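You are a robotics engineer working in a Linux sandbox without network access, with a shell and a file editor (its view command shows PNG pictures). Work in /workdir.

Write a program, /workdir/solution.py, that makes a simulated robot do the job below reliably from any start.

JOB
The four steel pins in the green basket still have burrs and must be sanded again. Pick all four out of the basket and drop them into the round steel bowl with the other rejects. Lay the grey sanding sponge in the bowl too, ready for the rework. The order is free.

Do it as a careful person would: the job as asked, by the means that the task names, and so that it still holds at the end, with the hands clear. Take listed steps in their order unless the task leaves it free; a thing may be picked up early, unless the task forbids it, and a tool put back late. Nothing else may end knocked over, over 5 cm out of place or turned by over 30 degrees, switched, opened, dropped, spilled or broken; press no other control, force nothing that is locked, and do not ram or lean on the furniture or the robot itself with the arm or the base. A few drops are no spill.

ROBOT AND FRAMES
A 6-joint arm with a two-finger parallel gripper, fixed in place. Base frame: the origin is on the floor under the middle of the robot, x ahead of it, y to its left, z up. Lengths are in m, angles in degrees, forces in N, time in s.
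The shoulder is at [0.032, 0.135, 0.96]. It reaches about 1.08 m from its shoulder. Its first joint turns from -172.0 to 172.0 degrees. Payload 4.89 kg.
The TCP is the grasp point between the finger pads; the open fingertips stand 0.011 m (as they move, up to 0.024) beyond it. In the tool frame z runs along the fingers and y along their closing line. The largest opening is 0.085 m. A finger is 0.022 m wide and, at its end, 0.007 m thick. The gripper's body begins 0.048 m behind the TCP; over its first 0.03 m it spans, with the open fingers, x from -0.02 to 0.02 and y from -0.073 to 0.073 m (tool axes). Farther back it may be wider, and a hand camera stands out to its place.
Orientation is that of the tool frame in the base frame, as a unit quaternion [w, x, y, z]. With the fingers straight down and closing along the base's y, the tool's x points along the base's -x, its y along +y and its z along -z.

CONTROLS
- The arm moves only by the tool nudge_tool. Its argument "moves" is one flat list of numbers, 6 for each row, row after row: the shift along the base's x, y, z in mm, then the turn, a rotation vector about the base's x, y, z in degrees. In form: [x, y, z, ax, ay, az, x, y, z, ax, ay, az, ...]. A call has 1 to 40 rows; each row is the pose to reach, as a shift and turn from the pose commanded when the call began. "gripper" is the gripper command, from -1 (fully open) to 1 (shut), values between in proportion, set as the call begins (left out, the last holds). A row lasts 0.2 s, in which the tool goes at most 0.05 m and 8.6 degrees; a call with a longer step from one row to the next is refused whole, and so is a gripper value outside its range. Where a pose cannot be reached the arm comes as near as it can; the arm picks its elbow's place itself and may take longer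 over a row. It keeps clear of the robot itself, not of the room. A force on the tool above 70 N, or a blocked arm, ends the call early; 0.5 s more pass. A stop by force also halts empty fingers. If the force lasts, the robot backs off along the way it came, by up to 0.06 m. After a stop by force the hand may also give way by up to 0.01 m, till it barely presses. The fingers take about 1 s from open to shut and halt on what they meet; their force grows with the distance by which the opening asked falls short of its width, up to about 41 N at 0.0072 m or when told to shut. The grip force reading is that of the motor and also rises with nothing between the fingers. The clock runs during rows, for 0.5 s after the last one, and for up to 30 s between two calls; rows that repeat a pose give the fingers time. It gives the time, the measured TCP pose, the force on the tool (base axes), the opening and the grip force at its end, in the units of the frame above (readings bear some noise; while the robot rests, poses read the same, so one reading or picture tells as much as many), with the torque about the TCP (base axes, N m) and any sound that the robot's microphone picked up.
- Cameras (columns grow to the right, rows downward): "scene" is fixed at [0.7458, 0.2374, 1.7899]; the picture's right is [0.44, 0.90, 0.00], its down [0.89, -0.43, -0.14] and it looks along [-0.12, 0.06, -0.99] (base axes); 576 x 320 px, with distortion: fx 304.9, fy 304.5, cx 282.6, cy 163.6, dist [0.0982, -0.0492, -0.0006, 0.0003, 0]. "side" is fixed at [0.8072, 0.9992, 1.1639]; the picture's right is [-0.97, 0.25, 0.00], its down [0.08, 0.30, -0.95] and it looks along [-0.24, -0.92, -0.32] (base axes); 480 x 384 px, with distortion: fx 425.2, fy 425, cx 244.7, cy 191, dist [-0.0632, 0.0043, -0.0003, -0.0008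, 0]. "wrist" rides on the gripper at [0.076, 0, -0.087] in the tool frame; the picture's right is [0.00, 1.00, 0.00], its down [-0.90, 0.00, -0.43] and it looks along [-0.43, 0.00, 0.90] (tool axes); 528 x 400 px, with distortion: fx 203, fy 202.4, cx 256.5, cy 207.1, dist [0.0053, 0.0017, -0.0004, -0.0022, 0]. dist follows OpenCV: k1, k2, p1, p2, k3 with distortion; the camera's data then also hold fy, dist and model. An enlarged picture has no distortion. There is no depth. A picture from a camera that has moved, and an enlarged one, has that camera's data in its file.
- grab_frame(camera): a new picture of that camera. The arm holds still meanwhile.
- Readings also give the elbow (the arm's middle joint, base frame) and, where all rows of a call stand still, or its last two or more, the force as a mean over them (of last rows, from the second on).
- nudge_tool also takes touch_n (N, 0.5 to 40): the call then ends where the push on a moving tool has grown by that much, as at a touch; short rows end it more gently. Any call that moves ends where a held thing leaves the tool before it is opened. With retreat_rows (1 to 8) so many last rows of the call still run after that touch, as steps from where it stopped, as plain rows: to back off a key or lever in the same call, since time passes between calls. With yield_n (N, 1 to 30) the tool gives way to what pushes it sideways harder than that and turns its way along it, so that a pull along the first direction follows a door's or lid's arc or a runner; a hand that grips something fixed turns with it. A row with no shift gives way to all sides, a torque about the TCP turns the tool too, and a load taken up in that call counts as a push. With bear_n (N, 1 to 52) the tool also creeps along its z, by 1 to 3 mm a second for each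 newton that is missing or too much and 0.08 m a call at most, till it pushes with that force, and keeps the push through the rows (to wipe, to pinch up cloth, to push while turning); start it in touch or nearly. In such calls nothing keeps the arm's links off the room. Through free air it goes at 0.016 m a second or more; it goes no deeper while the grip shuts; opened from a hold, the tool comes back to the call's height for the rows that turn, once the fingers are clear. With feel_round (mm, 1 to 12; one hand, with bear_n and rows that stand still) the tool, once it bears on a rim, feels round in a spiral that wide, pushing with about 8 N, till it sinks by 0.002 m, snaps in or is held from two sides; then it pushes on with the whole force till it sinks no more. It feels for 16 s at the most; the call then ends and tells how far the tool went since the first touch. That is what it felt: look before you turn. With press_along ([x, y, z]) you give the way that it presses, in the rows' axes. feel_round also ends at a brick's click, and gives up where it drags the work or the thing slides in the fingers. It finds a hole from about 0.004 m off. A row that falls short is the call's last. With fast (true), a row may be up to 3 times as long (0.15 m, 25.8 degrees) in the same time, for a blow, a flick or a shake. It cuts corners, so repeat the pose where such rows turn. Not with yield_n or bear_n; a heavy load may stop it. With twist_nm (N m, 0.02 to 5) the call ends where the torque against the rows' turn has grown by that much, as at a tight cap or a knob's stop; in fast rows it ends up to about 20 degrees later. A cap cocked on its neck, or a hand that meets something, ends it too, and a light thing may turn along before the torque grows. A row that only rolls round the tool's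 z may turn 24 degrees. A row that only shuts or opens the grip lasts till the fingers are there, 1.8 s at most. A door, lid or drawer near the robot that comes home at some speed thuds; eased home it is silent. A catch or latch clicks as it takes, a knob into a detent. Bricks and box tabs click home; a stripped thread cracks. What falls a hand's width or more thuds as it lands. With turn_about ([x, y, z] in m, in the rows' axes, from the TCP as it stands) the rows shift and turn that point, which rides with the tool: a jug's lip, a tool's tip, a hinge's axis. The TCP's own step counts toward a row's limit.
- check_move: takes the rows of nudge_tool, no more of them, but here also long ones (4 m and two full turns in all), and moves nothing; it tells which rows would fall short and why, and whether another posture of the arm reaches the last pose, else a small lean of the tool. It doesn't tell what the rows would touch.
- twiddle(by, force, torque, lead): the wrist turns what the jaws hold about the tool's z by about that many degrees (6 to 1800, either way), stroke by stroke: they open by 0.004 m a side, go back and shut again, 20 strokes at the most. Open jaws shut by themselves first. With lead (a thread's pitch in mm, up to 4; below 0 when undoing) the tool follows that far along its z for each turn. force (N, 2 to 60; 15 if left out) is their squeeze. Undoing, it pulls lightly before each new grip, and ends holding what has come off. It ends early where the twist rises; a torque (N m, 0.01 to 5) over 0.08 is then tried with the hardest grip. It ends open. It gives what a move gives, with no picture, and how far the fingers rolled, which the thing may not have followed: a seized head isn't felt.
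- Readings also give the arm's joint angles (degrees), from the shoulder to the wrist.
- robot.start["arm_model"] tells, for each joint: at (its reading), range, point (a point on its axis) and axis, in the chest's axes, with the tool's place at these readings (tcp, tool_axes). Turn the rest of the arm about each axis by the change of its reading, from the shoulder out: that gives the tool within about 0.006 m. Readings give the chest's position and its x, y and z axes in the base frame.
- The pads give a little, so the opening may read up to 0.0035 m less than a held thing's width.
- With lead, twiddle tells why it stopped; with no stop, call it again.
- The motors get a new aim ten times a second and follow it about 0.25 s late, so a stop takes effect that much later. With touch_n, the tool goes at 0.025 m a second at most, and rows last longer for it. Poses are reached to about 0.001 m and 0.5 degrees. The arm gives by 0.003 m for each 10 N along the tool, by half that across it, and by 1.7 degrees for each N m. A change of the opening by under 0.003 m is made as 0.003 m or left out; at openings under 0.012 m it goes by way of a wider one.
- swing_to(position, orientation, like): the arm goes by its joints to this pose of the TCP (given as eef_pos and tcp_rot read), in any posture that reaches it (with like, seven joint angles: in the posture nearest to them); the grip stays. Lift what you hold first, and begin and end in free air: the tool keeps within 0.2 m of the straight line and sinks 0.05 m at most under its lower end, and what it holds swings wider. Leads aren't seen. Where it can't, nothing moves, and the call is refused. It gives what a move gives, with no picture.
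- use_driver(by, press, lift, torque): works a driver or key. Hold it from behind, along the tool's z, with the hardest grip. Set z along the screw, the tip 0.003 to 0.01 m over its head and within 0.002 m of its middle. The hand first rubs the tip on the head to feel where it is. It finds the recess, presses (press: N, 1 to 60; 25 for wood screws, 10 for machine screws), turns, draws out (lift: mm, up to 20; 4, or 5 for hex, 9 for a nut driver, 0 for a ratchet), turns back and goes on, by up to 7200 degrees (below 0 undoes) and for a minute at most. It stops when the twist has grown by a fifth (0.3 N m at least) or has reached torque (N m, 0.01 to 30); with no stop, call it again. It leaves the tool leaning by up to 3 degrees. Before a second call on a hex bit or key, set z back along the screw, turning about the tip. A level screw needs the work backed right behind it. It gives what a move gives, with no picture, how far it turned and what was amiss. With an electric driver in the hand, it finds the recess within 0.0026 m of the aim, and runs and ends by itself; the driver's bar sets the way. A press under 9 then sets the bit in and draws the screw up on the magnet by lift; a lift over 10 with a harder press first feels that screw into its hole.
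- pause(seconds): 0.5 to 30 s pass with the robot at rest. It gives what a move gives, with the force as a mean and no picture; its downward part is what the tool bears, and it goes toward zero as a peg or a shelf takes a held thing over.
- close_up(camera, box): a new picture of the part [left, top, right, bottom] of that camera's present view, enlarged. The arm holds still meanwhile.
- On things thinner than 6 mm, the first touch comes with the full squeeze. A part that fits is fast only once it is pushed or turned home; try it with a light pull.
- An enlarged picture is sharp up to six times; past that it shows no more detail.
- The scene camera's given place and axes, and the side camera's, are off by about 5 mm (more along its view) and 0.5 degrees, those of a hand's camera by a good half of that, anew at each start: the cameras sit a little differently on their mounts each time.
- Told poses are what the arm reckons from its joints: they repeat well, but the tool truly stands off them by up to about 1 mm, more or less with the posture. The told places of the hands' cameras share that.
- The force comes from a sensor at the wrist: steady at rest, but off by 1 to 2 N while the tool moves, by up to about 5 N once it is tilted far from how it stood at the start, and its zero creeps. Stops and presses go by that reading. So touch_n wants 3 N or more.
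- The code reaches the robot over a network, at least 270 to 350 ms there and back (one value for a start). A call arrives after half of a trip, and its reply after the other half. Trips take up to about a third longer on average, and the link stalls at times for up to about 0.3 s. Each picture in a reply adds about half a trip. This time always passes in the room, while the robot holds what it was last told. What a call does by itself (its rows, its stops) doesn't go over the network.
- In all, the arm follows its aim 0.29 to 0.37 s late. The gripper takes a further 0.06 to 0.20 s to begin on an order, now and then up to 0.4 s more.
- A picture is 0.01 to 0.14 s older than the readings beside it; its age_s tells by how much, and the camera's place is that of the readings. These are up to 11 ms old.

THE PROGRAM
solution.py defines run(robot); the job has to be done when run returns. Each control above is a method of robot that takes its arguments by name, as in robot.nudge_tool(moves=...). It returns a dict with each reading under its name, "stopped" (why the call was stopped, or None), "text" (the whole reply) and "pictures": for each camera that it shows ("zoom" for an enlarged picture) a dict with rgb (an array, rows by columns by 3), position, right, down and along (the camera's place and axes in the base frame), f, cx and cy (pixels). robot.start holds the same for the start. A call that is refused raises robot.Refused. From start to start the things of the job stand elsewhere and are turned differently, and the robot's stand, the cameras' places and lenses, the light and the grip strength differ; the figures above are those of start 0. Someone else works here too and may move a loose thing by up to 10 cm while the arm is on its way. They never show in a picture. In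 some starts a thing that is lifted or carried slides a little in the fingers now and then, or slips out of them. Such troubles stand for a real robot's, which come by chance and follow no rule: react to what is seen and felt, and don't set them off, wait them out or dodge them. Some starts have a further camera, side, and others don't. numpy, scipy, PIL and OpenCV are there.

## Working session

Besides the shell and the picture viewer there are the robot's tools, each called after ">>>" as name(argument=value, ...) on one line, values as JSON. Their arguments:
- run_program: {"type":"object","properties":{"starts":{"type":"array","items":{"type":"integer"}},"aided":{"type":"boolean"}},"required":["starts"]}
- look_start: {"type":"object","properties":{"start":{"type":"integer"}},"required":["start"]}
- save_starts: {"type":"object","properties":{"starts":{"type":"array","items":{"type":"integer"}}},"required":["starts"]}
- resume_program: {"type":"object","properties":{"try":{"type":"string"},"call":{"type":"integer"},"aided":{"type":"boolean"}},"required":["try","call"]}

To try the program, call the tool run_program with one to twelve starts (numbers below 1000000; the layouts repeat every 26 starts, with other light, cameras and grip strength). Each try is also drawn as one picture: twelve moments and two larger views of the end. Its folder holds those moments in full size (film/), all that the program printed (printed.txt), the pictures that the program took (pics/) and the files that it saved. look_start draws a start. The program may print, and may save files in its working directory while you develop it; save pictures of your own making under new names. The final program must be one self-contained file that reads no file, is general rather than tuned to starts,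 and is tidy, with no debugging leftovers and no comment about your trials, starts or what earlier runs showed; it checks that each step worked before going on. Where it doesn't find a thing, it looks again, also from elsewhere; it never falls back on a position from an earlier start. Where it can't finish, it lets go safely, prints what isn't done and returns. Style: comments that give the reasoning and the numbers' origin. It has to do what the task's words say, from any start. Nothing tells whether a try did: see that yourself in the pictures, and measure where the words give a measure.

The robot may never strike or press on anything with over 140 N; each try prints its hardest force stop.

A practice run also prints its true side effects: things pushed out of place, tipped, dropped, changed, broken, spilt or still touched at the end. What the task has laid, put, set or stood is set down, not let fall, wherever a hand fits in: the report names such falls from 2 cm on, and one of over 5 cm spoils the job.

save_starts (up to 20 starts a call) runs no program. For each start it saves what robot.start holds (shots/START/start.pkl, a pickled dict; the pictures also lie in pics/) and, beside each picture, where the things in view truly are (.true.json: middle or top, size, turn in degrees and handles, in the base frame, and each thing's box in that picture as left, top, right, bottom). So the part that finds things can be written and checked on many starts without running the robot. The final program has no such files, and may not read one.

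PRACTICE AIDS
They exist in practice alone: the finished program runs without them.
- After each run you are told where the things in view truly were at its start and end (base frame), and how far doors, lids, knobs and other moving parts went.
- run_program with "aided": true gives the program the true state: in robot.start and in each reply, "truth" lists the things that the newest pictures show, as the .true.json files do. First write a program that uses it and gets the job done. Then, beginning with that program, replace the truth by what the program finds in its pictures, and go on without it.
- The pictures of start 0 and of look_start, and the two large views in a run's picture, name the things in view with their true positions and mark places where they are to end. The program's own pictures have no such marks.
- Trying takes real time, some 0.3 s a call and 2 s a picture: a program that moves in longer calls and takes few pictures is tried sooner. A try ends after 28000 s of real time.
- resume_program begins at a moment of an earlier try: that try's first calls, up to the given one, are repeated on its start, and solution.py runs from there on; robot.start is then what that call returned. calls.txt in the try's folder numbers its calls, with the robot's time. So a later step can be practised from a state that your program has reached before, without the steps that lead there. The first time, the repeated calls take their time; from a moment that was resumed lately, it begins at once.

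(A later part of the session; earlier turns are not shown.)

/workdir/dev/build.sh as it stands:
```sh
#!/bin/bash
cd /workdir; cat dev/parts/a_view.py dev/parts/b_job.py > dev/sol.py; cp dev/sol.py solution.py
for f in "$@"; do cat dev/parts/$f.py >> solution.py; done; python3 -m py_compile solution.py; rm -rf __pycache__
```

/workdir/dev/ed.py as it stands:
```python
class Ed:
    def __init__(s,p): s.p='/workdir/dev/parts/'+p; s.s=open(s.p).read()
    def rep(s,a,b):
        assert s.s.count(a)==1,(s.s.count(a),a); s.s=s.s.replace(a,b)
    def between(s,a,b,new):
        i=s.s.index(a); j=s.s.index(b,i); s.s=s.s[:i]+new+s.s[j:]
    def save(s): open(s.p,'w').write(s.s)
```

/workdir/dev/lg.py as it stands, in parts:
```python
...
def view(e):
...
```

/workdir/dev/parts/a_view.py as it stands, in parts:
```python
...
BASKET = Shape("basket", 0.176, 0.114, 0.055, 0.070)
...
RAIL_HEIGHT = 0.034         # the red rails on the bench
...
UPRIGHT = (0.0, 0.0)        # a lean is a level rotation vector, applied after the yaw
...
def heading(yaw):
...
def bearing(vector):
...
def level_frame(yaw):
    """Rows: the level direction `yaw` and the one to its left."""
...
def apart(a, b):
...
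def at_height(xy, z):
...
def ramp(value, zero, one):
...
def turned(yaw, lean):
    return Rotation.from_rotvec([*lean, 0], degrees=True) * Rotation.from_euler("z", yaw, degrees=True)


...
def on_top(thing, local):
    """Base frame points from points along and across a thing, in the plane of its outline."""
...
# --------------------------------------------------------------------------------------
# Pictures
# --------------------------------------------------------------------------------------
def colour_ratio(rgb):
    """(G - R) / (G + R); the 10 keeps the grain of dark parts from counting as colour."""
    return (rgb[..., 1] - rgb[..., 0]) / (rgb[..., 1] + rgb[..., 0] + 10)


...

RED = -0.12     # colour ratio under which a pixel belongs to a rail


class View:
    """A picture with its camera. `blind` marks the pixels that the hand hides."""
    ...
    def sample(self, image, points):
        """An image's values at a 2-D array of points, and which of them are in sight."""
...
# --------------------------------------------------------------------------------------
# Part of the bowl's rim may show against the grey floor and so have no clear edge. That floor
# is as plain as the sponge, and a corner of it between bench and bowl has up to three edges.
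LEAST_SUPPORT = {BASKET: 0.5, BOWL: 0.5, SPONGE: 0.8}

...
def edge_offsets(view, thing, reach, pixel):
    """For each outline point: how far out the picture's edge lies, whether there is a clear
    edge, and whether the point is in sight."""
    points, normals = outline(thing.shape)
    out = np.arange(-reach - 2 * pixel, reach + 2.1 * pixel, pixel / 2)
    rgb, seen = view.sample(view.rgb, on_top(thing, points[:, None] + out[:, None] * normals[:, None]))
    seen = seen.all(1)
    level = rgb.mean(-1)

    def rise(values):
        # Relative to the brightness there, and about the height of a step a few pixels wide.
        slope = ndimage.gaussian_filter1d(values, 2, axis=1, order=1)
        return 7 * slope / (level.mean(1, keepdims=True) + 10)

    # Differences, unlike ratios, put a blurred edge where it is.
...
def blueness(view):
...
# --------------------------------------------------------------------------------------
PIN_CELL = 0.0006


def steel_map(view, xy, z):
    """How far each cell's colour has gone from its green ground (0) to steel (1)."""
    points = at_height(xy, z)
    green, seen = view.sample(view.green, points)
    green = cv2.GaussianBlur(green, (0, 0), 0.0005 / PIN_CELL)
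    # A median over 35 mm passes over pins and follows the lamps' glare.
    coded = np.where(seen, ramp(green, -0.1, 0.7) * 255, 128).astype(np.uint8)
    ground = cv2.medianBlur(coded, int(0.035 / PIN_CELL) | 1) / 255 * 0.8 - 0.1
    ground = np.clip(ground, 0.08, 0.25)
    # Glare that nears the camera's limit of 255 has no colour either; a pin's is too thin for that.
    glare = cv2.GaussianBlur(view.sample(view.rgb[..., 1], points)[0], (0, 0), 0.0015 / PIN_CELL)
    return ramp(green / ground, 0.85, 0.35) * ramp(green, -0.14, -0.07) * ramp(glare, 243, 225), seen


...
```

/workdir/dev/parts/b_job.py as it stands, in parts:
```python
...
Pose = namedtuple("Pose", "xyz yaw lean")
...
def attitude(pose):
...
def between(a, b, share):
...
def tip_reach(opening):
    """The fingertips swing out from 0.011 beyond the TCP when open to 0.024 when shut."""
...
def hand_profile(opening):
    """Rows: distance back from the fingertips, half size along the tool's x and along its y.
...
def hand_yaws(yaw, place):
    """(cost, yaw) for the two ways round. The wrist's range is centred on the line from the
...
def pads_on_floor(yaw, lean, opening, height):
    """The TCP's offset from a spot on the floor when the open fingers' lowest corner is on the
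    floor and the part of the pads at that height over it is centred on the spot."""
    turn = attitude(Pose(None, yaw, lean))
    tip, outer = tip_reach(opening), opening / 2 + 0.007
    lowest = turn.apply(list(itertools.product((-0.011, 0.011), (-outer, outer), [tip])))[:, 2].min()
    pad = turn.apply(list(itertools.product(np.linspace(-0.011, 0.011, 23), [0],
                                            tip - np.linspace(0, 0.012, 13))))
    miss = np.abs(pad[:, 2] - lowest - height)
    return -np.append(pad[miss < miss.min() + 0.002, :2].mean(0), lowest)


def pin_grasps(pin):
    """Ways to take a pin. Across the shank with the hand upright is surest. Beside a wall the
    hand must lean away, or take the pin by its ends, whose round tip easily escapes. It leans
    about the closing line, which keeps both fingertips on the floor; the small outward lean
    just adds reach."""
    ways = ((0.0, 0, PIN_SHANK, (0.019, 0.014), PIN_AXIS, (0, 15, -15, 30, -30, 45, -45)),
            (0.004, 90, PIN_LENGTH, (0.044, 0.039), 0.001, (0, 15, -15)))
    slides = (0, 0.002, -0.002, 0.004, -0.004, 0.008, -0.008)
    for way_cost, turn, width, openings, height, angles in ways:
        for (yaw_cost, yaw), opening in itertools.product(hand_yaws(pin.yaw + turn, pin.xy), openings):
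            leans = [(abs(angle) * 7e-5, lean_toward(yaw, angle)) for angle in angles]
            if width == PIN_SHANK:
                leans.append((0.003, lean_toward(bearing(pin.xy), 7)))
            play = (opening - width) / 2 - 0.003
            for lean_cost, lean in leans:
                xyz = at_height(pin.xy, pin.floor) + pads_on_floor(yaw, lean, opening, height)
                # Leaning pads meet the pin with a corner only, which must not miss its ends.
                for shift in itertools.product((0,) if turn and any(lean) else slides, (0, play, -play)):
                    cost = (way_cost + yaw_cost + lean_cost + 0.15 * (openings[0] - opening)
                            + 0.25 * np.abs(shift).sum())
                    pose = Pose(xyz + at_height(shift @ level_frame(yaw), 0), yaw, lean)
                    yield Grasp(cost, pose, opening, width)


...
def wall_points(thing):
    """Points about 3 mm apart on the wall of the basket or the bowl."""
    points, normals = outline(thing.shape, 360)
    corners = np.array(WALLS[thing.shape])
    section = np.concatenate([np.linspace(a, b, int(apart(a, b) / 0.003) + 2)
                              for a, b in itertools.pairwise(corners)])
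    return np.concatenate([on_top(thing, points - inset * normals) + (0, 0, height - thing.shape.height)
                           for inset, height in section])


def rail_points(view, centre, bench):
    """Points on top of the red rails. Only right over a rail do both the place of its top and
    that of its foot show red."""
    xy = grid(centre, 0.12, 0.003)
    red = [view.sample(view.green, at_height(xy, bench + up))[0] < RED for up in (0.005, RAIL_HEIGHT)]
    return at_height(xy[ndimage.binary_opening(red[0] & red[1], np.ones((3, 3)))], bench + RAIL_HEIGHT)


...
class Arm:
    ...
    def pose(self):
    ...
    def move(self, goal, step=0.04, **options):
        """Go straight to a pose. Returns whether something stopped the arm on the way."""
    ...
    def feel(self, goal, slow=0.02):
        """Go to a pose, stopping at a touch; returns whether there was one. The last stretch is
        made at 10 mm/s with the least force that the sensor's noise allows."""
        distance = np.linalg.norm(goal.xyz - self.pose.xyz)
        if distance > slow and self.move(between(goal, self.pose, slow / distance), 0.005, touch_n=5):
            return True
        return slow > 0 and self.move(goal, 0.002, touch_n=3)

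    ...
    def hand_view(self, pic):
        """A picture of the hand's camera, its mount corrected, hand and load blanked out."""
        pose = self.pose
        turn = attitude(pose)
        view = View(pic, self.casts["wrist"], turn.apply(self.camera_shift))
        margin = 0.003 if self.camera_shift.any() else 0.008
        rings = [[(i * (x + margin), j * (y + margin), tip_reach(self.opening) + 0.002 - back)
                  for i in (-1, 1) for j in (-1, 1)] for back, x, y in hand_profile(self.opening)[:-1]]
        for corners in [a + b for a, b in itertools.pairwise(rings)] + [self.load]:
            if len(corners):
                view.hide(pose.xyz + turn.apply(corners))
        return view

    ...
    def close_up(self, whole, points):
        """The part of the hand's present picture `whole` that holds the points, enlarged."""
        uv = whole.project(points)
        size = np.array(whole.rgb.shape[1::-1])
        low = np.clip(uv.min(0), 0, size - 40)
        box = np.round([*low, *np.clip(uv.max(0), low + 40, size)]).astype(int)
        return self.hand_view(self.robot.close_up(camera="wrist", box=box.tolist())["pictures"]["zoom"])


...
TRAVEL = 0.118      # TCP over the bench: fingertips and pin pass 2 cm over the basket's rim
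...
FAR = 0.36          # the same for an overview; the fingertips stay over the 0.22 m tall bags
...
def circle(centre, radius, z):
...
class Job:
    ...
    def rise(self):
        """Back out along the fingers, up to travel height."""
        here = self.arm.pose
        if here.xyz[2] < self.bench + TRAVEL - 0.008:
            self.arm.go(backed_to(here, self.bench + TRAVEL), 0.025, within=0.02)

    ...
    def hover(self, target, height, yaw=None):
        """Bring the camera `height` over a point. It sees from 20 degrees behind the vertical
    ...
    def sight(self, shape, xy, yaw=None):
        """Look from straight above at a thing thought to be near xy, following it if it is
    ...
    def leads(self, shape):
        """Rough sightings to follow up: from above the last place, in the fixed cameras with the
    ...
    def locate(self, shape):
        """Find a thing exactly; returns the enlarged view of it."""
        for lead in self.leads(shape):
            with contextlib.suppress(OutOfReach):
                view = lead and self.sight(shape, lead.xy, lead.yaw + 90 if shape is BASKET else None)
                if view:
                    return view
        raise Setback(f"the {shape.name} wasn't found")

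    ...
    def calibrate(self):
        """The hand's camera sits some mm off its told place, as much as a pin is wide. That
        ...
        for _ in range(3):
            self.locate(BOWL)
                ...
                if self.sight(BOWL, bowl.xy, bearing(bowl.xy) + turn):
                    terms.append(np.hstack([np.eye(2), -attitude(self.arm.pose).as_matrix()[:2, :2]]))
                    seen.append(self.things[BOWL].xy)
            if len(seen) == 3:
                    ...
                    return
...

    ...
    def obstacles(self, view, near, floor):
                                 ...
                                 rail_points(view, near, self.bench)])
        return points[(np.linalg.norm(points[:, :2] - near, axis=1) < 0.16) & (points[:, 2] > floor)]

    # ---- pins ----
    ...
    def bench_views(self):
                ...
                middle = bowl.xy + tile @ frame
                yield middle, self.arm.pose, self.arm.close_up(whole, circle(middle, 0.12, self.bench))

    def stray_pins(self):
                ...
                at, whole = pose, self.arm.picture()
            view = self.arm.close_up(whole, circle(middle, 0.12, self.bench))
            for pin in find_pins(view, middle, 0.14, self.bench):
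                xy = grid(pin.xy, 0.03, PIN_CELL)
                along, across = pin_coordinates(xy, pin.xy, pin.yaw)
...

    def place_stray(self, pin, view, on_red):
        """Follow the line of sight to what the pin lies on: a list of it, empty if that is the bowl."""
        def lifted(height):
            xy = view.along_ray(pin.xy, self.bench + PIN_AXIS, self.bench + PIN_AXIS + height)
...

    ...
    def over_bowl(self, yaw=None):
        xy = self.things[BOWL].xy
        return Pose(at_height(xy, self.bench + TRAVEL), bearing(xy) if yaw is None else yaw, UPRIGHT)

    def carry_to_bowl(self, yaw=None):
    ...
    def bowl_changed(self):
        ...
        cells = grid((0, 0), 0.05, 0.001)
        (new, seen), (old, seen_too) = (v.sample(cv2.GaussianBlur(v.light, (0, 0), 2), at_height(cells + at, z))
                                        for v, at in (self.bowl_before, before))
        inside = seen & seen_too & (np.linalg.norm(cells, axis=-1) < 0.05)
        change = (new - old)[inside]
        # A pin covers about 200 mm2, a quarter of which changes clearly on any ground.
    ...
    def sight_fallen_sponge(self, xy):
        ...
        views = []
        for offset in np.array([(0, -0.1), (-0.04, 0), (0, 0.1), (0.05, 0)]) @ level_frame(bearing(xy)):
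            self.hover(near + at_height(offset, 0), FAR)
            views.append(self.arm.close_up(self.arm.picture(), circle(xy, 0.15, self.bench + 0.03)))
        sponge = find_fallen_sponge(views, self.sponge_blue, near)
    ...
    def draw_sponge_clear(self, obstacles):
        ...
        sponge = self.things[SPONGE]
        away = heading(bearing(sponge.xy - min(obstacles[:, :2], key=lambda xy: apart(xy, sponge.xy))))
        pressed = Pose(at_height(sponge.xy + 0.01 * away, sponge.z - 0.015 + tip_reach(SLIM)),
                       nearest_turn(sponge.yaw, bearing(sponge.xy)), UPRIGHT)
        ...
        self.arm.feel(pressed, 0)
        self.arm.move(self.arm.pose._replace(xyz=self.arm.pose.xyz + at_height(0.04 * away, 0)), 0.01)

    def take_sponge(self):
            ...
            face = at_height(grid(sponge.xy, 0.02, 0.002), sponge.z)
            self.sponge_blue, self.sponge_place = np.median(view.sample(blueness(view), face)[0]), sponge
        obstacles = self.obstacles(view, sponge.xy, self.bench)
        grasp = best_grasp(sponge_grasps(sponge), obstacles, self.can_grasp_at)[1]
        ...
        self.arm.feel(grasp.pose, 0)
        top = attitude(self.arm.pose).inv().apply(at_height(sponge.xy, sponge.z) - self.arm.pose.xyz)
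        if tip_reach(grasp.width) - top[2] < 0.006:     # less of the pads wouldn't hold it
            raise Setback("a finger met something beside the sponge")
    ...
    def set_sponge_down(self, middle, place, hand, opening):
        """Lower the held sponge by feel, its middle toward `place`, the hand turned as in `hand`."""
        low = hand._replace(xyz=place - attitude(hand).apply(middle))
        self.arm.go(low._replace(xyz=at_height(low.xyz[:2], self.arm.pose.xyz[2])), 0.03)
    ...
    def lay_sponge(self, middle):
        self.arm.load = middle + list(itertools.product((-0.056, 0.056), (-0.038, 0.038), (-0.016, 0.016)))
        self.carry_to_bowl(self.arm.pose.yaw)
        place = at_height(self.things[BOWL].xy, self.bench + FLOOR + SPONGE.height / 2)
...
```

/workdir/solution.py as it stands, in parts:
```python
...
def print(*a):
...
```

```bash
cd /workdir/dev && python3 - <<'E'
from ed import Ed
e=Ed('a_view.py')
e.rep('''    return Rotation.from_rotvec([*lean, 0], degrees=True) * Rotation.from_euler("z", yaw, degrees=True)
''','''    return (Rotation.from_rotvec([*lean, 0], degrees=True)
            * Rotation.from_euler("z", yaw, degrees=True))
''')
e.rep('''    rgb, seen = view.sample(view.rgb, on_top(thing, points[:, None] + out[:, None] * normals[:, None]))
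''','''    rays = points[:, None] + out[:, None] * normals[:, None]
    rgb, seen = view.sample(view.rgb, on_top(thing, rays))
''')
e.rep('''    return ramp(green / ground, 0.85, 0.35) * ramp(green, -0.14, -0.07) * ramp(glare, 243, 225), seen
''','''    not_red = ramp(green, -0.14, -0.07)
    return ramp(green / ground, 0.85, 0.35) * not_red * ramp(glare, 243, 225), seen
''')
e.rep('''RED = -0.12     # colour ratio under which a pixel belongs to a rail


''','')
e.rep('''# Pictures
# --------------------------------------------------------------------------------------
''','''# Pictures
# --------------------------------------------------------------------------------------
RED = -0.12     # colour ratio under which a pixel belongs to a rail


''')
e.rep('''# Part of the bowl's rim may show against the grey floor and so have no clear edge. That floor
# is as plain as the sponge, and a corner of it between bench and bowl has up to three edges.
''','''# The share of an outline that must lie on edges. Half of a rim will do, as part of the bowl's
# may show against the grey floor. That floor is as plain as the sponge, though, and a corner of
# it between bench and bowl has up to three edges, so the sponge must show some of its fourth.
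''')
e.rep('''PIN_CELL = 0.0006

''','''PIN_CELL = 0.0006       # side of a map's cell: about ten of them across a pin

''')
e.save()

e=Ed('b_job.py')
e.rep('''    lowest = turn.apply(list(itertools.product((-0.011, 0.011), (-outer, outer), [tip])))[:, 2].min()
''','''    corners = turn.apply(list(itertools.product((-0.011, 0.011), (-outer, outer), [tip])))
    lowest = corners[:, 2].min()
''')
e.rep('''        for (yaw_cost, yaw), opening in itertools.product(hand_yaws(pin.yaw + turn, pin.xy), openings):
''','''        yaws = hand_yaws(pin.yaw + turn, pin.xy)
        for (yaw_cost, yaw), opening in itertools.product(yaws, openings):
''')
e.rep('''                for shift in itertools.product((0,) if turn and any(lean) else slides, (0, play, -play)):
''','''                along = (0,) if turn and any(lean) else slides
                for shift in itertools.product(along, (0, play, -play)):
''')
e.rep('''    return np.concatenate([on_top(thing, points - inset * normals) + (0, 0, height - thing.shape.height)
                           for inset, height in section])
''','''    rings = [on_top(thing, points - inset * normals) + (0, 0, height - thing.shape.height)
             for inset, height in section]
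    return np.concatenate(rings)
''')
e.rep('''    red = [view.sample(view.green, at_height(xy, bench + up))[0] < RED for up in (0.005, RAIL_HEIGHT)]
    return at_height(xy[ndimage.binary_opening(red[0] & red[1], np.ones((3, 3)))], bench + RAIL_HEIGHT)
''','''    foot, top = (view.sample(view.green, at_height(xy, bench + up))[0] < RED
                 for up in (0.005, RAIL_HEIGHT))
    return at_height(xy[ndimage.binary_opening(foot & top, np.ones((3, 3)))], bench + RAIL_HEIGHT)
''')
e.rep('''        rings = [[(i * (x + margin), j * (y + margin), tip_reach(self.opening) + 0.002 - back)
                  for i in (-1, 1) for j in (-1, 1)] for back, x, y in hand_profile(self.opening)[:-1]]
''','''        rings = [[(i * (x + margin), j * (y + margin), tip_reach(self.opening) + 0.002 - back)
                  for i in (-1, 1) for j in (-1, 1)]
                 for back, x, y in hand_profile(self.opening)[:-1]]
''')
e.rep('''        if distance > slow and self.move(between(goal, self.pose, slow / distance), 0.005, touch_n=5):
            return True
''','''        if distance > slow:
            if self.move(between(goal, self.pose, slow / distance), 0.005, touch_n=5):
                return True
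''')
e.rep('''        return self.hand_view(self.robot.close_up(camera="wrist", box=box.tolist())["pictures"]["zoom"])
''','''        reply = self.robot.close_up(camera="wrist", box=box.tolist())
        return self.hand_view(reply["pictures"]["zoom"])
''')
e.rep('''                view = lead and self.sight(shape, lead.xy, lead.yaw + 90 if shape is BASKET else None)
                if view:
                    return view
''','''                view = self.sight(shape, lead.xy, lead.yaw + 90 if shape is BASKET else None)
                if view:
                    return view
''')
e.rep('''        for lead in self.leads(shape):
''','''        for lead in filter(None, self.leads(shape)):
''')
e.rep('''                    terms.append(np.hstack([np.eye(2), -attitude(self.arm.pose).as_matrix()[:2, :2]]))
''','''                    hand_axes = attitude(self.arm.pose).as_matrix()[:2, :2]
                    terms.append(np.hstack([np.eye(2), -hand_axes]))
''')
e.rep('''        return points[(np.linalg.norm(points[:, :2] - near, axis=1) < 0.16) & (points[:, 2] > floor)]
''','''        within_hand = np.linalg.norm(points[:, :2] - near, axis=1) < 0.16
        return points[within_hand & (points[:, 2] > floor)]
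''')
e.rep('''                yield middle, self.arm.pose, self.arm.close_up(whole, circle(middle, 0.12, self.bench))
''','''                view = self.arm.close_up(whole, circle(middle, 0.12, self.bench))
                yield middle, self.arm.pose, view
''')
e.rep('''        """Follow the line of sight to what the pin lies on: a list of it, empty if that is the bowl."""
''','''        """Follow the line of sight to what the pin lies on. Returns a list of the pin, or an
        empty one if it is in the bowl."""
''')
e.rep('''        return Pose(at_height(xy, self.bench + TRAVEL), bearing(xy) if yaw is None else yaw, UPRIGHT)
''','''        yaw = bearing(xy) if yaw is None else yaw
        return Pose(at_height(xy, self.bench + TRAVEL), yaw, UPRIGHT)
''')
e.rep('''        (new, seen), (old, seen_too) = (v.sample(cv2.GaussianBlur(v.light, (0, 0), 2), at_height(cells + at, z))
                                        for v, at in (self.bowl_before, before))
''','''        (new, seen), (old, seen_too) = (
            v.sample(cv2.GaussianBlur(v.light, (0, 0), 2), at_height(cells + at, z))
            for v, at in (self.bowl_before, before))
''')
e.rep('''        for offset in np.array([(0, -0.1), (-0.04, 0), (0, 0.1), (0.05, 0)]) @ level_frame(bearing(xy)):
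            self.hover(near + at_height(offset, 0), FAR)
''','''        for offset in np.array([(0, -0.1), (-0.04, 0), (0, 0.1), (0.05, 0)]):
            self.hover(near + at_height(offset @ level_frame(bearing(xy)), 0), FAR)
''')
e.rep('''        away = heading(bearing(sponge.xy - min(obstacles[:, :2], key=lambda xy: apart(xy, sponge.xy))))
''','''        nearest = min(obstacles[:, :2], key=lambda xy: apart(xy, sponge.xy))
        away = heading(bearing(sponge.xy - nearest))
''')
e.rep('''        self.arm.move(self.arm.pose._replace(xyz=self.arm.pose.xyz + at_height(0.04 * away, 0)), 0.01)
''','''        here = self.arm.pose
        self.arm.move(here._replace(xyz=here.xyz + at_height(0.04 * away, 0)), 0.01)
''')
e.rep('''            self.sponge_blue, self.sponge_place = np.median(view.sample(blueness(view), face)[0]), sponge
''','''            self.sponge_blue = np.median(view.sample(blueness(view), face)[0])
            self.sponge_place = sponge
''')
e.rep('''        top = attitude(self.arm.pose).inv().apply(at_height(sponge.xy, sponge.z) - self.arm.pose.xyz)
''','''        here = self.arm.pose
        top = attitude(here).inv().apply(at_height(sponge.xy, sponge.z) - here.xyz)
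''')
e.rep('''        """Lower the held sponge by feel, its middle toward `place`, the hand turned as in `hand`."""
''','''        """Lower the held sponge by feel, its middle toward `place`, the hand turned like `hand`."""
''')
e.rep('''        self.arm.load = middle + list(itertools.product((-0.056, 0.056), (-0.038, 0.038), (-0.016, 0.016)))
''','''        bulk = (-0.056, 0.056), (-0.038, 0.038), (-0.016, 0.016)    # its size, and 4 to 7 mm more
        self.arm.load = middle + list(itertools.product(*bulk))
''')
e.save()
E
cd /workdir; dev/build.sh; awk 'length>100{print FILENAME":"FNR": "length}' solution.py
python3 - <<'E'
import ast,collections
src=open('/workdir/solution.py').read(); t=ast.parse(src)
defs=[]
for n in ast.walk(t):
    if isinstance(n,(ast.FunctionDef,ast.ClassDef)): defs.append(n.name)
for n in t.body:
    if isinstance(n,ast.Assign):
        defs+= [x.id for x in n.targets if isinstance(x,ast.Name)]
uses=collections.Counter()
for n in ast.walk(t):
    if isinstance(n,ast.Name) and isinstance(n.ctx,ast.Load): uses[n.id]+=1
    if isinstance(n,ast.Attribute) and isinstance(n.ctx,ast.Load): uses[n.attr]+=1
print('unused',[d for d in defs if not uses[d]])
# unused locals / params
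for f in ast.walk(t):
    if isinstance(f,ast.FunctionDef):
        st={n.id for n in ast.walk(f) if isinstance(n,ast.Name) and isinstance(n.ctx,ast.Store)}|{a.arg for a in f.args.args}
        ld={n.id for n in ast.walk(f) if isinstance(n,ast.Name) and isinstance(n.ctx,ast.Load)}
        u=st-ld-{'_','self'}
        if u: print(f.name,u)
import builtins,symtable
g=set(defs)|set(dir(builtins))|{'contextlib','itertools','namedtuple','cv2','np','ndimage','optimize','Rotation'}
def walk(s):
    for x in s.get_symbols():
        if x.is_global() and x.is_referenced() and x.get_name() not in g: print('undefined',s.get_name(),x.get_name())
    for c in s.get_children(): walk(c)
walk(symtable.symtable(src,'s','exec'))
st={n.attr for n in ast.walk(t) if isinstance(n,ast.Attribute) and isinstance(n.ctx,ast.Store)}
print('attrs unread',[a for a in st if not uses[a]])
E
grep -niE "start[s ]|trial|tried|earlier run|test|debug|truth" solution.py
```

```text
unused ['run', '__init__', '__init__', '__init__']
attrs unread []
460:        best[window[0].start // 2:row + 26, window[1].start // 2:col + 26][body[::2, ::2]] = -1
678:        """Rows along the straight way, at most `step` and 8 degrees long, that start and end
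788:        self.things = {}            # the latest sight of each shape
```

```bash
cd /workdir && dev/build.sh && cmp solution.py dev/sol.py && md5sum solution.py && tail -22 solution.py && grep -nE "open\(|pickle|import " solution.py
```

```text
58b9b366ba60a536d2ccdf5eb378e5b1  solution.py
                           here.yaw, UPRIGHT))


def run(robot):
    job = Job(robot)
    try:
        job.prepare()
        job.move_pins()
        job.move_sponge()
    except (Setback, robot.Refused) as reason:
        print(f"giving up: {reason}")
    try:
        job.withdraw()
    except (Setback, robot.Refused) as reason:
        print(f"withdrawing: {reason}")
    missing = PIN_COUNT - job.pins_in - job.pins_fell_in
    if missing > 0:
        print(f"not done: {missing} of the {PIN_COUNT} pins didn't reach the bowl")
    if not job.sponge_in:
        print("not done: the sponge isn't in the bowl")
    if missing <= 0 and job.sponge_in:
        print("done: the pins and the sponge are in the bowl")
8:import contextlib
9:import itertools
10:from collections import namedtuple
12:import cv2
13:import numpy as np
14:from scipy import ndimage, optimize
15:from scipy.spatial.transform import Rotation
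```

>>> run_program(starts=[40,57,133,2048,4711,9090,31416,65003,123457,271828,640021,909091], aided=false)

```text
start 40: the program ran to its end; ended at 263 s after 171 calls; force stops 0; side effects: none; picture: runs/022_start40/film.png
truly, at the start (base frame, m): finished pin middle [0.674, 0.519, 0.787], turned 53.0 degrees; steel bowl middle [0.725, 0.244, 0.809], turned -45.0 degrees; finished pin middle [0.674, 0.55, 0.787], turned -104.0 degrees; finished pin middle [0.633, 0.576, 0.787], turned 30.0 degrees; finished pin middle [0.648, 0.601, 0.787], turned -47.0 degrees; sanding sponge middle [0.903, 0.094, 0.793]; rejected pin middle [0.713, 0.236, 0.788], turned -37.0 degrees
truly, at the end (base frame, m): finished pin middle [0.722, 0.245, 0.794], turned 17.0 degrees; steel bowl middle [0.725, 0.244, 0.809], turned -45.0 degrees; finished pin middle [0.726, 0.239, 0.795], turned -167.0 degrees; finished pin middle [0.718, 0.259, 0.793], turned 9.0 degrees; finished pin middle [0.723, 0.253, 0.794], turned 12.0 degrees; sanding sponge middle [0.725, 0.244, 0.814]; rough pin middle [0.806, 0.276, 0.784], turned -111.0 degrees; rough pin middle [0.843, 0.22, 0.784], turned 107.0 degrees; rough pin middle [0.859, 0.212, 0.788], turned -108.0 degrees; rough pin middle [0.868, 0.206, 0.784], turned -101.0 degrees; rough pin middle [0.865, 0.249, 0.784], turned 36.0 degrees; rough pin middle [0.859, 0.276, 0.784], turned 81.0 degrees; rough pin middle [0.87, 0.228, 0.784], turned 13.0 degrees; rough pin middle [0.874, 0.261, 0.793], turned 75.0 degrees; rough pin middle [0.882, 0.233, 0.795], turned -120.0 degrees; rough pin middle [0.877, 0.246, 0.784], turned 45.0 degrees
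truly, parts that move: on-off key slides from 0 (shut) to 2 (open) mm: -0 at the start, -0 to -0 on the way, -0 at the end; tare key slides from 0 (shut) to 2 (open) mm: -0 at the start, -0 to -0 on the way, -0 at the end
done: the pins and the sponge are in the bowl

start 57: the program ran to its end; ended at 271 s after 172 calls; force stops 0; side effects: none; picture: runs/022_start57/film.png
truly, at the start (base frame, m): finished pin middle [0.674, 0.448, 0.787], turned 53.0 degrees; steel bowl middle [0.725, 0.173, 0.809], turned -45.0 degrees; finished pin middle [0.674, 0.48, 0.787], turned -104.0 degrees; finished pin middle [0.633, 0.506, 0.787], turned 30.0 degrees; finished pin middle [0.648, 0.531, 0.787], turned -47.0 degrees; sanding sponge middle [0.903, 0.023, 0.793]; rejected pin middle [0.713, 0.165, 0.788], turned -37.0 degrees; rejected pin middle [0.726, 0.172, 0.788], turned 140.0 degrees; rejected pin middle [0.735, 0.183, 0.788], turned -51.0 degrees
truly, at the end (base frame, m): finished pin middle [0.723, 0.162, 0.794], turned 34.0 degrees; steel bowl middle [0.725, 0.173, 0.809], turned -45.0 degrees; finished pin middle [0.724, 0.175, 0.795], turned -167.0 degrees; finished pin middle [0.727, 0.145, 0.788], turned 67.0 degrees; finished pin middle [0.722, 0.151, 0.792], turned 38.0 degrees; sanding sponge middle [0.726, 0.174, 0.813]; rejected pin middle [0.712, 0.165, 0.788], turned -36.0 degrees; rough pin middle [0.806, 0.206, 0.784], turned -111.0 degrees; rough pin middle [0.843, 0.149, 0.784], turned 107.0 degrees; rough pin middle [0.859, 0.141, 0.788], turned -108.0 degrees; rough pin middle [0.859, 0.205, 0.784], turned 81.0 degrees; rough pin middle [0.865, 0.178, 0.784], turned 36.0 degrees; rough pin middle [0.87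, 0.158, 0.784], turned 13.0 degrees; rough pin middle [0.868, 0.135, 0.784], turned -101.0 degrees; rough pin middle [0.874, 0.19, 0.793], turned 75.0 degrees; rough pin middle [0.882, 0.163, 0.795], turned -120.0 degrees
done: the pins and the sponge are in the bowl

start 133: the program ran to its end; ended at 294 s after 183 calls; force stops 0; side effects: none; picture: runs/022_start133/film.png
truly, at the start (base frame, m): finished pin middle [0.71, 0.554, 0.787], turned 53.0 degrees; steel bowl middle [0.76, 0.279, 0.809], turned -45.0 degrees; finished pin middle [0.71, 0.586, 0.787], turned -104.0 degrees; finished pin middle [0.668, 0.612, 0.787], turned 30.0 degrees; finished pin middle [0.683, 0.637, 0.787], turned -47.0 degrees; sanding sponge middle [0.938, 0.129, 0.793]
truly, at the end (base frame, m): finished pin middle [0.753, 0.271, 0.795], turned 33.0 degrees; steel bowl middle [0.76, 0.279, 0.809], turned -45.0 degrees; finished pin middle [0.756, 0.284, 0.795], turned -158.0 degrees; finished pin middle [0.761, 0.259, 0.792], turned 56.0 degrees; finished pin middle [0.75, 0.257, 0.792], turned 49.0 degrees; sanding sponge middle [0.759, 0.28, 0.814]; rejected pin middle [0.747, 0.271, 0.788], turned -36.0 degrees; rough pin middle [0.842, 0.312, 0.784], turned -111.0 degrees; rough pin middle [0.878, 0.255, 0.784], turned 107.0 degrees; rough pin middle [0.894, 0.248, 0.788], turned -108.0 degrees
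truly, parts that move: on-off key slides from 0 (shut) to 2 (open) mm: -0 at the start, -0 to -0 on the way, -0 at the end; tare key slides from 0 (shut) to 2 (open) mm: -0 at the start, -0 to -0 on the way, -0 at the end
done: the pins and the sponge are in the bowl

start 2048: the program ran to its end; ended at 280 s after 172 calls; force stops 0; side effects: none; picture: runs/022_start2048/film.png
truly, at the start (base frame, m): finished pin middle [0.639, 0.554, 0.787], turned 53.0 degrees; steel bowl middle [0.689, 0.279, 0.809], turned -45.0 degrees; finished pin middle [0.639, 0.586, 0.787], turned -104.0 degrees; finished pin middle [0.598, 0.612, 0.787], turned 30.0 degrees; finished pin middle [0.612, 0.637, 0.787], turned -47.0 degrees; sanding sponge middle [0.868, 0.129, 0.793]; on-off key middle [0.262, 0.712, 0.817], slid to -0.0 (shut 0.0, open 0.002)
truly, at the end (base frame, m): finished pin middle [0.691, 0.278, 0.795], turned 22.0 degrees; steel bowl middle [0.689, 0.279, 0.809], turned -45.0 degrees; finished pin middle [0.689, 0.286, 0.794], turned -158.0 degrees; finished pin middle [0.682, 0.293, 0.792], turned 13.0 degrees; finished pin middle [0.694, 0.27, 0.795], turned -152.0 degrees; sanding sponge middle [0.689, 0.28, 0.814]; rough pin middle [0.771, 0.312, 0.784], turned -111.0 degrees; rough pin middle [0.808, 0.255, 0.784], turned 107.0 degrees; rough pin middle [0.823, 0.248, 0.788], turned -108.0 degrees; rough pin middle [0.833, 0.241, 0.784], turned -101.0 degrees; rough pin middle [0.83, 0.285, 0.784], turned 36.0 degrees; rough pin middle [0.834, 0.264, 0.784], turned 13.0 degrees; rough pin middle [0.823, 0.311, 0.784], turned 81.0 degrees; rough pin middle [0.839, 0.296, 0.793], turned 75.0 degrees; rough pin middle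 [0.847, 0.269, 0.795], turned -120.0 degrees; rough pin middle [0.841, 0.282, 0.784], turned 45.0 degrees
truly, parts that move: on-off key slides from 0 (shut) to 2 (open) mm: -0 at the start, -0 to -0 on the way, -0 at the end
done: the pins and the sponge are in the bowl

start 4711: the program ran to its end; ended at 269 s after 171 calls; force stops 0; side effects: none; picture: runs/022_start4711/film.png
truly, at the start (base frame, m): finished pin middle [0.674, 0.448, 0.787], turned 53.0 degrees; steel bowl middle [0.725, 0.173, 0.809], turned -45.0 degrees; finished pin middle [0.674, 0.48, 0.787], turned -104.0 degrees; finished pin middle [0.633, 0.506, 0.787], turned 30.0 degrees; finished pin middle [0.648, 0.531, 0.787], turned -47.0 degrees; sanding sponge middle [0.903, 0.023, 0.793]; on-off key middle [0.297, 0.606, 0.817], slid to -0.0 (shut 0.0, open 0.002); tare key middle [0.267, 0.627, 0.817], slid to -0.0 (shut 0.0, open 0.002); parts scale middle [0.286, 0.692, 0.802], turned -35.0 degrees
truly, at the end (base frame, m): finished pin middle [0.723, 0.163, 0.795], turned 27.0 degrees; steel bowl middle [0.725, 0.173, 0.809], turned -45.0 degrees; finished pin middle [0.723, 0.174, 0.794], turned -171.0 degrees; finished pin middle [0.725, 0.144, 0.788], turned 61.0 degrees; finished pin middle [0.723, 0.152, 0.792], turned 44.0 degrees; sanding sponge middle [0.724, 0.173, 0.814]; rough pin middle [0.806, 0.206, 0.784], turned -111.0 degrees; rough pin middle [0.843, 0.149, 0.784], turned 107.0 degrees; rough pin middle [0.859, 0.141, 0.788], turned -108.0 degrees; rough pin middle [0.859, 0.205, 0.784], turned 81.0 degrees; rough pin middle [0.865, 0.178, 0.784], turned 36.0 degrees; rough pin middle [0.87, 0.158, 0.784], turned 13.0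 degrees; rough pin middle [0.868, 0.135, 0.784], turned -101.0 degrees; rough pin middle [0.874, 0.19, 0.793], turned 75.0 degrees; rough pin middle [0.882, 0.163, 0.795], turned -120.0 degrees; rough pin middle [0.877, 0.176, 0.784], turned 45.0 degrees
truly, parts that move: on-off key slides from 0 (shut) to 2 (open) mm: -0 at the start, -0 to -0 on the way, -0 at the end; tare key slides from 0 (shut) to 2 (open) mm: -0 at the start, -0 to -0 on the way, -0 at the end
done: the pins and the sponge are in the bowl

start 9090: the program ran to its end; ended at 276 s after 171 calls; force stops 0; side effects: none; picture: runs/022_start9090/film.png
truly, at the start (base frame, m): finished pin middle [0.639, 0.554, 0.787], turned 53.0 degrees; steel bowl middle [0.689, 0.279, 0.809], turned -45.0 degrees; finished pin middle [0.639, 0.586, 0.787], turned -104.0 degrees; finished pin middle [0.598, 0.612, 0.787], turned 30.0 degrees; finished pin middle [0.612, 0.637, 0.787], turned -47.0 degrees; sanding sponge middle [0.868, 0.129, 0.793]; rejected pin middle [0.677, 0.271, 0.788], turned -37.0 degrees; rejected pin middle [0.691, 0.278, 0.788], turned 140.0 degrees; rejected pin middle [0.699, 0.289, 0.788], turned -51.0 degrees
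truly, at the end (base frame, m): finished pin middle [0.686, 0.257, 0.792], turned 52.0 degrees; steel bowl middle [0.689, 0.279, 0.809], turned -45.0 degrees; finished pin middle [0.683, 0.293, 0.791], turned -169.0 degrees; finished pin middle [0.692, 0.253, 0.788], turned 69.0 degrees; finished pin middle [0.688, 0.282, 0.794], turned -162.0 degrees; sanding sponge middle [0.69, 0.281, 0.814]; rough pin middle [0.771, 0.312, 0.784], turned -111.0 degrees; rough pin middle [0.808, 0.255, 0.784], turned 107.0 degrees; rough pin middle [0.823, 0.248, 0.788], turned -108.0 degrees; rough pin middle [0.833, 0.241, 0.784], turned -101.0 degrees; rough pin middle [0.83, 0.285, 0.784], turned 36.0 degrees; rough pin middle [0.834, 0.264, 0.784], turned 13.0 degrees; rough pin middle [0.823, 0.311, 0.784], turned 81.0 degrees; rough pin middle [0.839, 0.296, 0.793], turned 75.0 degrees; rough pin middle [0.847, 0.269, 0.795], turned -120.0 degrees; rough pin middle [0.841, 0.282, 0.784], turned 45.0 degrees
truly, parts that move: on-off key slides from 0 (shut) to 2 (open) mm: -0 at the start, -0 to -0 on the way, -0 at the end
done: the pins and the sponge are in the bowl

start 31416: the program ran to its end; ended at 278 s after 182 calls; force stops 0; side effects: none; picture: runs/022_start31416/film.png
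truly, at the start (base frame, m): finished pin middle [0.71, 0.554, 0.787], turned 53.0 degrees; steel bowl middle [0.76, 0.28, 0.809], turned -45.0 degrees; finished pin middle [0.709, 0.586, 0.787], turned -104.0 degrees; finished pin middle [0.668, 0.612, 0.787], turned 30.0 degrees; finished pin middle [0.683, 0.637, 0.787], turned -47.0 degrees; sanding sponge middle [0.938, 0.13, 0.793]
truly, at the end (base frame, m): finished pin middle [0.761, 0.28, 0.795], turned 15.0 degrees; steel bowl middle [0.76, 0.28, 0.809], turned -45.0 degrees; finished pin middle [0.76, 0.287, 0.794], turned -165.0 degrees; finished pin middle [0.766, 0.248, 0.788], turned 37.0 degrees; finished pin middle [0.764, 0.267, 0.795], turned 40.0 degrees; sanding sponge middle [0.761, 0.28, 0.813]; rejected pin middle [0.746, 0.269, 0.788], turned -34.0 degrees; rough pin middle [0.842, 0.312, 0.784], turned -111.0 degrees; rough pin middle [0.878, 0.256, 0.784], turned 107.0 degrees; rough pin middle [0.894, 0.248, 0.788], turned -108.0 degrees
truly, parts that move: on-off key slides from 0 (shut) to 2 (open) mm: -0 at the start, -0 to -0 on the way, -0 at the end
done: the pins and the sponge are in the bowl

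start 65003: the program ran to its end; ended at 286 s after 185 calls; force stops 0; side effects: none; picture: runs/022_start65003/film.png
truly, at the start (base frame, m): finished pin middle [0.71, 0.554, 0.787], turned 53.0 degrees; steel bowl middle [0.76, 0.279, 0.809], turned -45.0 degrees; finished pin middle [0.71, 0.586, 0.787], turned -104.0 degrees; finished pin middle [0.668, 0.612, 0.787], turned 30.0 degrees; finished pin middle [0.683, 0.637, 0.787], turned -47.0 degrees; sanding sponge middle [0.938, 0.129, 0.793]; rejected pin middle [0.748, 0.271, 0.788], turned -37.0 degrees
truly, at the end (base frame, m): finished pin middle [0.762, 0.265, 0.794], turned 41.0 degrees; steel bowl middle [0.76, 0.279, 0.809], turned -45.0 degrees; finished pin middle [0.761, 0.291, 0.794], turned -165.0 degrees; finished pin middle [0.761, 0.255, 0.788], turned 65.0 degrees; finished pin middle [0.761, 0.285, 0.794], turned 15.0 degrees; sanding sponge middle [0.762, 0.277, 0.814]; rejected pin middle [0.747, 0.27, 0.788], turned -35.0 degrees; rough pin middle [0.842, 0.312, 0.784], turned -111.0 degrees; rough pin middle [0.878, 0.255, 0.784], turned 107.0 degrees; rough pin middle [0.894, 0.248, 0.788], turned -108.0 degrees
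truly, parts that move: on-off key slides from 0 (shut) to 2 (open) mm: -0 at the start, -0 to -0 on the way, -0 at the end
done: the pins and the sponge are in the bowl

start 123457: the program ran to its end; ended at 291 s after 172 calls; force stops 0; side effects: none; picture: runs/022_start123457/film.png
truly, at the start (base frame, m): finished pin middle [0.674, 0.519, 0.787], turned 53.0 degrees; steel bowl middle [0.725, 0.244, 0.809], turned -45.0 degrees; finished pin middle [0.674, 0.551, 0.787], turned -104.0 degrees; finished pin middle [0.633, 0.576, 0.787], turned 30.0 degrees; finished pin middle [0.648, 0.602, 0.787], turned -47.0 degrees; sanding sponge middle [0.903, 0.094, 0.793]
truly, at the end (base frame, m): finished pin middle [0.726, 0.246, 0.794], turned 16.0 degrees; steel bowl middle [0.725, 0.244, 0.809], turned -45.0 degrees; finished pin middle [0.725, 0.234, 0.795], turned -157.0 degrees; finished pin middle [0.718, 0.26, 0.793], turned 8.0 degrees; finished pin middle [0.726, 0.254, 0.794], turned 12.0 degrees; sanding sponge middle [0.724, 0.245, 0.814]; rejected pin middle [0.704, 0.219, 0.788], turned -20.0 degrees; rejected pin middle [0.725, 0.242, 0.788], turned 139.0 degrees; rough pin middle [0.806, 0.277, 0.784], turned -111.0 degrees; rough pin middle [0.843, 0.22, 0.784], turned 107.0 degrees; rough pin middle [0.859, 0.213, 0.788], turned -108.0 degrees; rough pin middle [0.868, 0.206, 0.784], turned -101.0 degrees; rough pin middle [0.865, 0.249, 0.784], turned 36.0 degrees; rough pin middle [0.858, 0.276, 0.784], turned 81.0 degrees; rough pin middle [0.87, 0.229, 0.784], turned 13.0 degrees; rough pin middle [0.874, 0.261, 0.793], turned 75.0 degrees
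truly, parts that move: on-off key slides from 0 (shut) to 2 (open) mm: -0 at the start, -0 to -0 on the way, -0 at the end; tare key slides from 0 (shut) to 2 (open) mm: -0 at the start, -0 to -0 on the way, -0 at the end
done: the pins and the sponge are in the bowl

start 271828: the program ran to its end; ended at 291 s after 182 calls; force stops 0; side effects: none; picture: runs/022_start271828/film.png
truly, at the start (base frame, m): finished pin middle [0.71, 0.554, 0.787], turned 53.0 degrees; steel bowl middle [0.76, 0.279, 0.809], turned -45.0 degrees; finished pin middle [0.71, 0.586, 0.787], turned -104.0 degrees; finished pin middle [0.668, 0.612, 0.787], turned 30.0 degrees; finished pin middle [0.683, 0.637, 0.787], turned -47.0 degrees; sanding sponge middle [0.938, 0.129, 0.793]; rejected pin middle [0.748, 0.271, 0.788], turned -37.0 degrees; rejected pin middle [0.761, 0.278, 0.788], turned 140.0 degrees; rejected pin middle [0.77, 0.289, 0.788], turned -51.0 degrees
truly, at the end (base frame, m): finished pin middle [0.753, 0.276, 0.795], turned 20.0 degrees; steel bowl middle [0.76, 0.279, 0.809], turned -45.0 degrees; finished pin middle [0.758, 0.27, 0.795], turned -160.0 degrees; finished pin middle [0.755, 0.292, 0.793], turned 8.0 degrees; finished pin middle [0.759, 0.286, 0.794], turned 11.0 degrees; sanding sponge middle [0.76, 0.279, 0.813]; rough pin middle [0.842, 0.312, 0.784], turned -111.0 degrees; rough pin middle [0.878, 0.255, 0.784], turned 107.0 degrees; rough pin middle [0.894, 0.248, 0.788], turned -108.0 degrees
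truly, parts that move: on-off key slides from 0 (shut) to 2 (open) mm: -0 at the start, -0 to -0 on the way, -0 at the end
done: the pins and the sponge are in the bowl

start 640021: the program ran to its end; ended at 265 s after 172 calls; force stops 0; side effects: none; picture: runs/022_start640021/film.png
truly, at the start (base frame, m): finished pin middle [0.674, 0.448, 0.787], turned 53.0 degrees; steel bowl middle [0.725, 0.173, 0.809], turned -45.0 degrees; finished pin middle [0.674, 0.48, 0.787], turned -104.0 degrees; finished pin middle [0.633, 0.506, 0.787], turned 30.0 degrees; finished pin middle [0.648, 0.531, 0.787], turned -47.0 degrees; sanding sponge middle [0.903, 0.023, 0.793]; on-off key middle [0.297, 0.606, 0.817], slid to -0.0 (shut 0.0, open 0.002); green basket middle [0.655, 0.493, 0.817], turned -51.0 degrees; tare key middle [0.267, 0.627, 0.817], slid to -0.0 (shut 0.0, open 0.002); rejected pin middle [0.713, 0.165, 0.788], turned -37.0 degrees; rejected pin middle [0.726, 0.172, 0.788], turned 140.0 degrees; rejected pin middle [0.735, 0.183, 0.788], turned -51.0 degrees
truly, at the end (base frame, m): finished pin middle [0.726, 0.177, 0.794], turned 6.0 degrees; steel bowl middle [0.725, 0.173, 0.809], turned -45.0 degrees; finished pin middle [0.721, 0.186, 0.792], turned -172.0 degrees; finished pin middle [0.72, 0.145, 0.788], turned 44.0 degrees; finished pin middle [0.724, 0.159, 0.794], turned 28.0 degrees; sanding sponge middle [0.725, 0.174, 0.814]; rejected pin middle [0.712, 0.164, 0.788], turned -36.0 degrees; rejected pin middle [0.725, 0.171, 0.788], turned 139.0 degrees; rough pin middle [0.806, 0.206, 0.784], turned -111.0 degrees; rough pin middle [0.843, 0.149, 0.784], turned 107.0 degrees; rough pin middle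 [0.859, 0.141, 0.788], turned -108.0 degrees; rough pin middle [0.859, 0.205, 0.784], turned 81.0 degrees; rough pin middle [0.865, 0.178, 0.784], turned 36.0 degrees; rough pin middle [0.87, 0.158, 0.784], turned 13.0 degrees; rough pin middle [0.868, 0.135, 0.784], turned -101.0 degrees; rough pin middle [0.874, 0.19, 0.793], turned 75.0 degrees
truly, parts that move: on-off key slides from 0 (shut) to 2 (open) mm: -0 at the start, -0 to -0 on the way, -0 at the end; tare key slides from 0 (shut) to 2 (open) mm: -0 at the start, -0 to -0 on the way, -0 at the end
done: the pins and the sponge are in the bowl

start 909091: the program ran to its end; ended at 277 s after 171 calls; force stops 0; side effects: none; picture: runs/022_start909091/film.png
truly, at the start (base frame, m): finished pin middle [0.639, 0.554, 0.787], turned 53.0 degrees; steel bowl middle [0.689, 0.28, 0.809], turned -45.0 degrees; finished pin middle [0.639, 0.586, 0.787], turned -104.0 degrees; finished pin middle [0.597, 0.612, 0.787], turned 30.0 degrees; finished pin middle [0.612, 0.637, 0.787], turned -47.0 degrees; sanding sponge middle [0.868, 0.13, 0.793]; rejected pin middle [0.677, 0.272, 0.788], turned -37.0 degrees; rejected pin middle [0.691, 0.278, 0.788], turned 140.0 degrees; rejected pin middle [0.699, 0.289, 0.788], turned -51.0 degrees
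truly, at the end (base frame, m): finished pin middle [0.691, 0.257, 0.792], turned 68.0 degrees; steel bowl middle [0.689, 0.28, 0.809], turned -45.0 degrees; finished pin middle [0.687, 0.277, 0.795], turned -167.0 degrees; finished pin middle [0.683, 0.293, 0.792], turned 6.0 degrees; finished pin middle [0.688, 0.285, 0.795], turned -162.0 degrees; sanding sponge middle [0.69, 0.28, 0.814]; rough pin middle [0.771, 0.312, 0.784], turned -111.0 degrees; rough pin middle [0.808, 0.256, 0.784], turned 107.0 degrees; rough pin middle [0.823, 0.248, 0.788], turned -108.0 degrees; rough pin middle [0.833, 0.241, 0.784], turned -101.0 degrees; rough pin middle [0.83, 0.285, 0.784], turned 36.0 degrees; rough pin middle [0.834, 0.264, 0.784], turned 13.0 degrees; rough pin middle [0.823, 0.312, 0.784], turned 81.0 degrees; rough pin middle [0.839, 0.297, 0.793], turned 75.0 degrees; rough pin middle [0.846, 0.269, 0.795], turned -120.0 degrees; rough pin middle [0.841, 0.282, 0.784], turned 45.0 degrees
truly, parts that move: on-off key slides from 0 (shut) to 2 (open) mm: -0 at the start, -0 to -0 on the way, -0 at the end
done: the pins and the sponge are in the bowl
```

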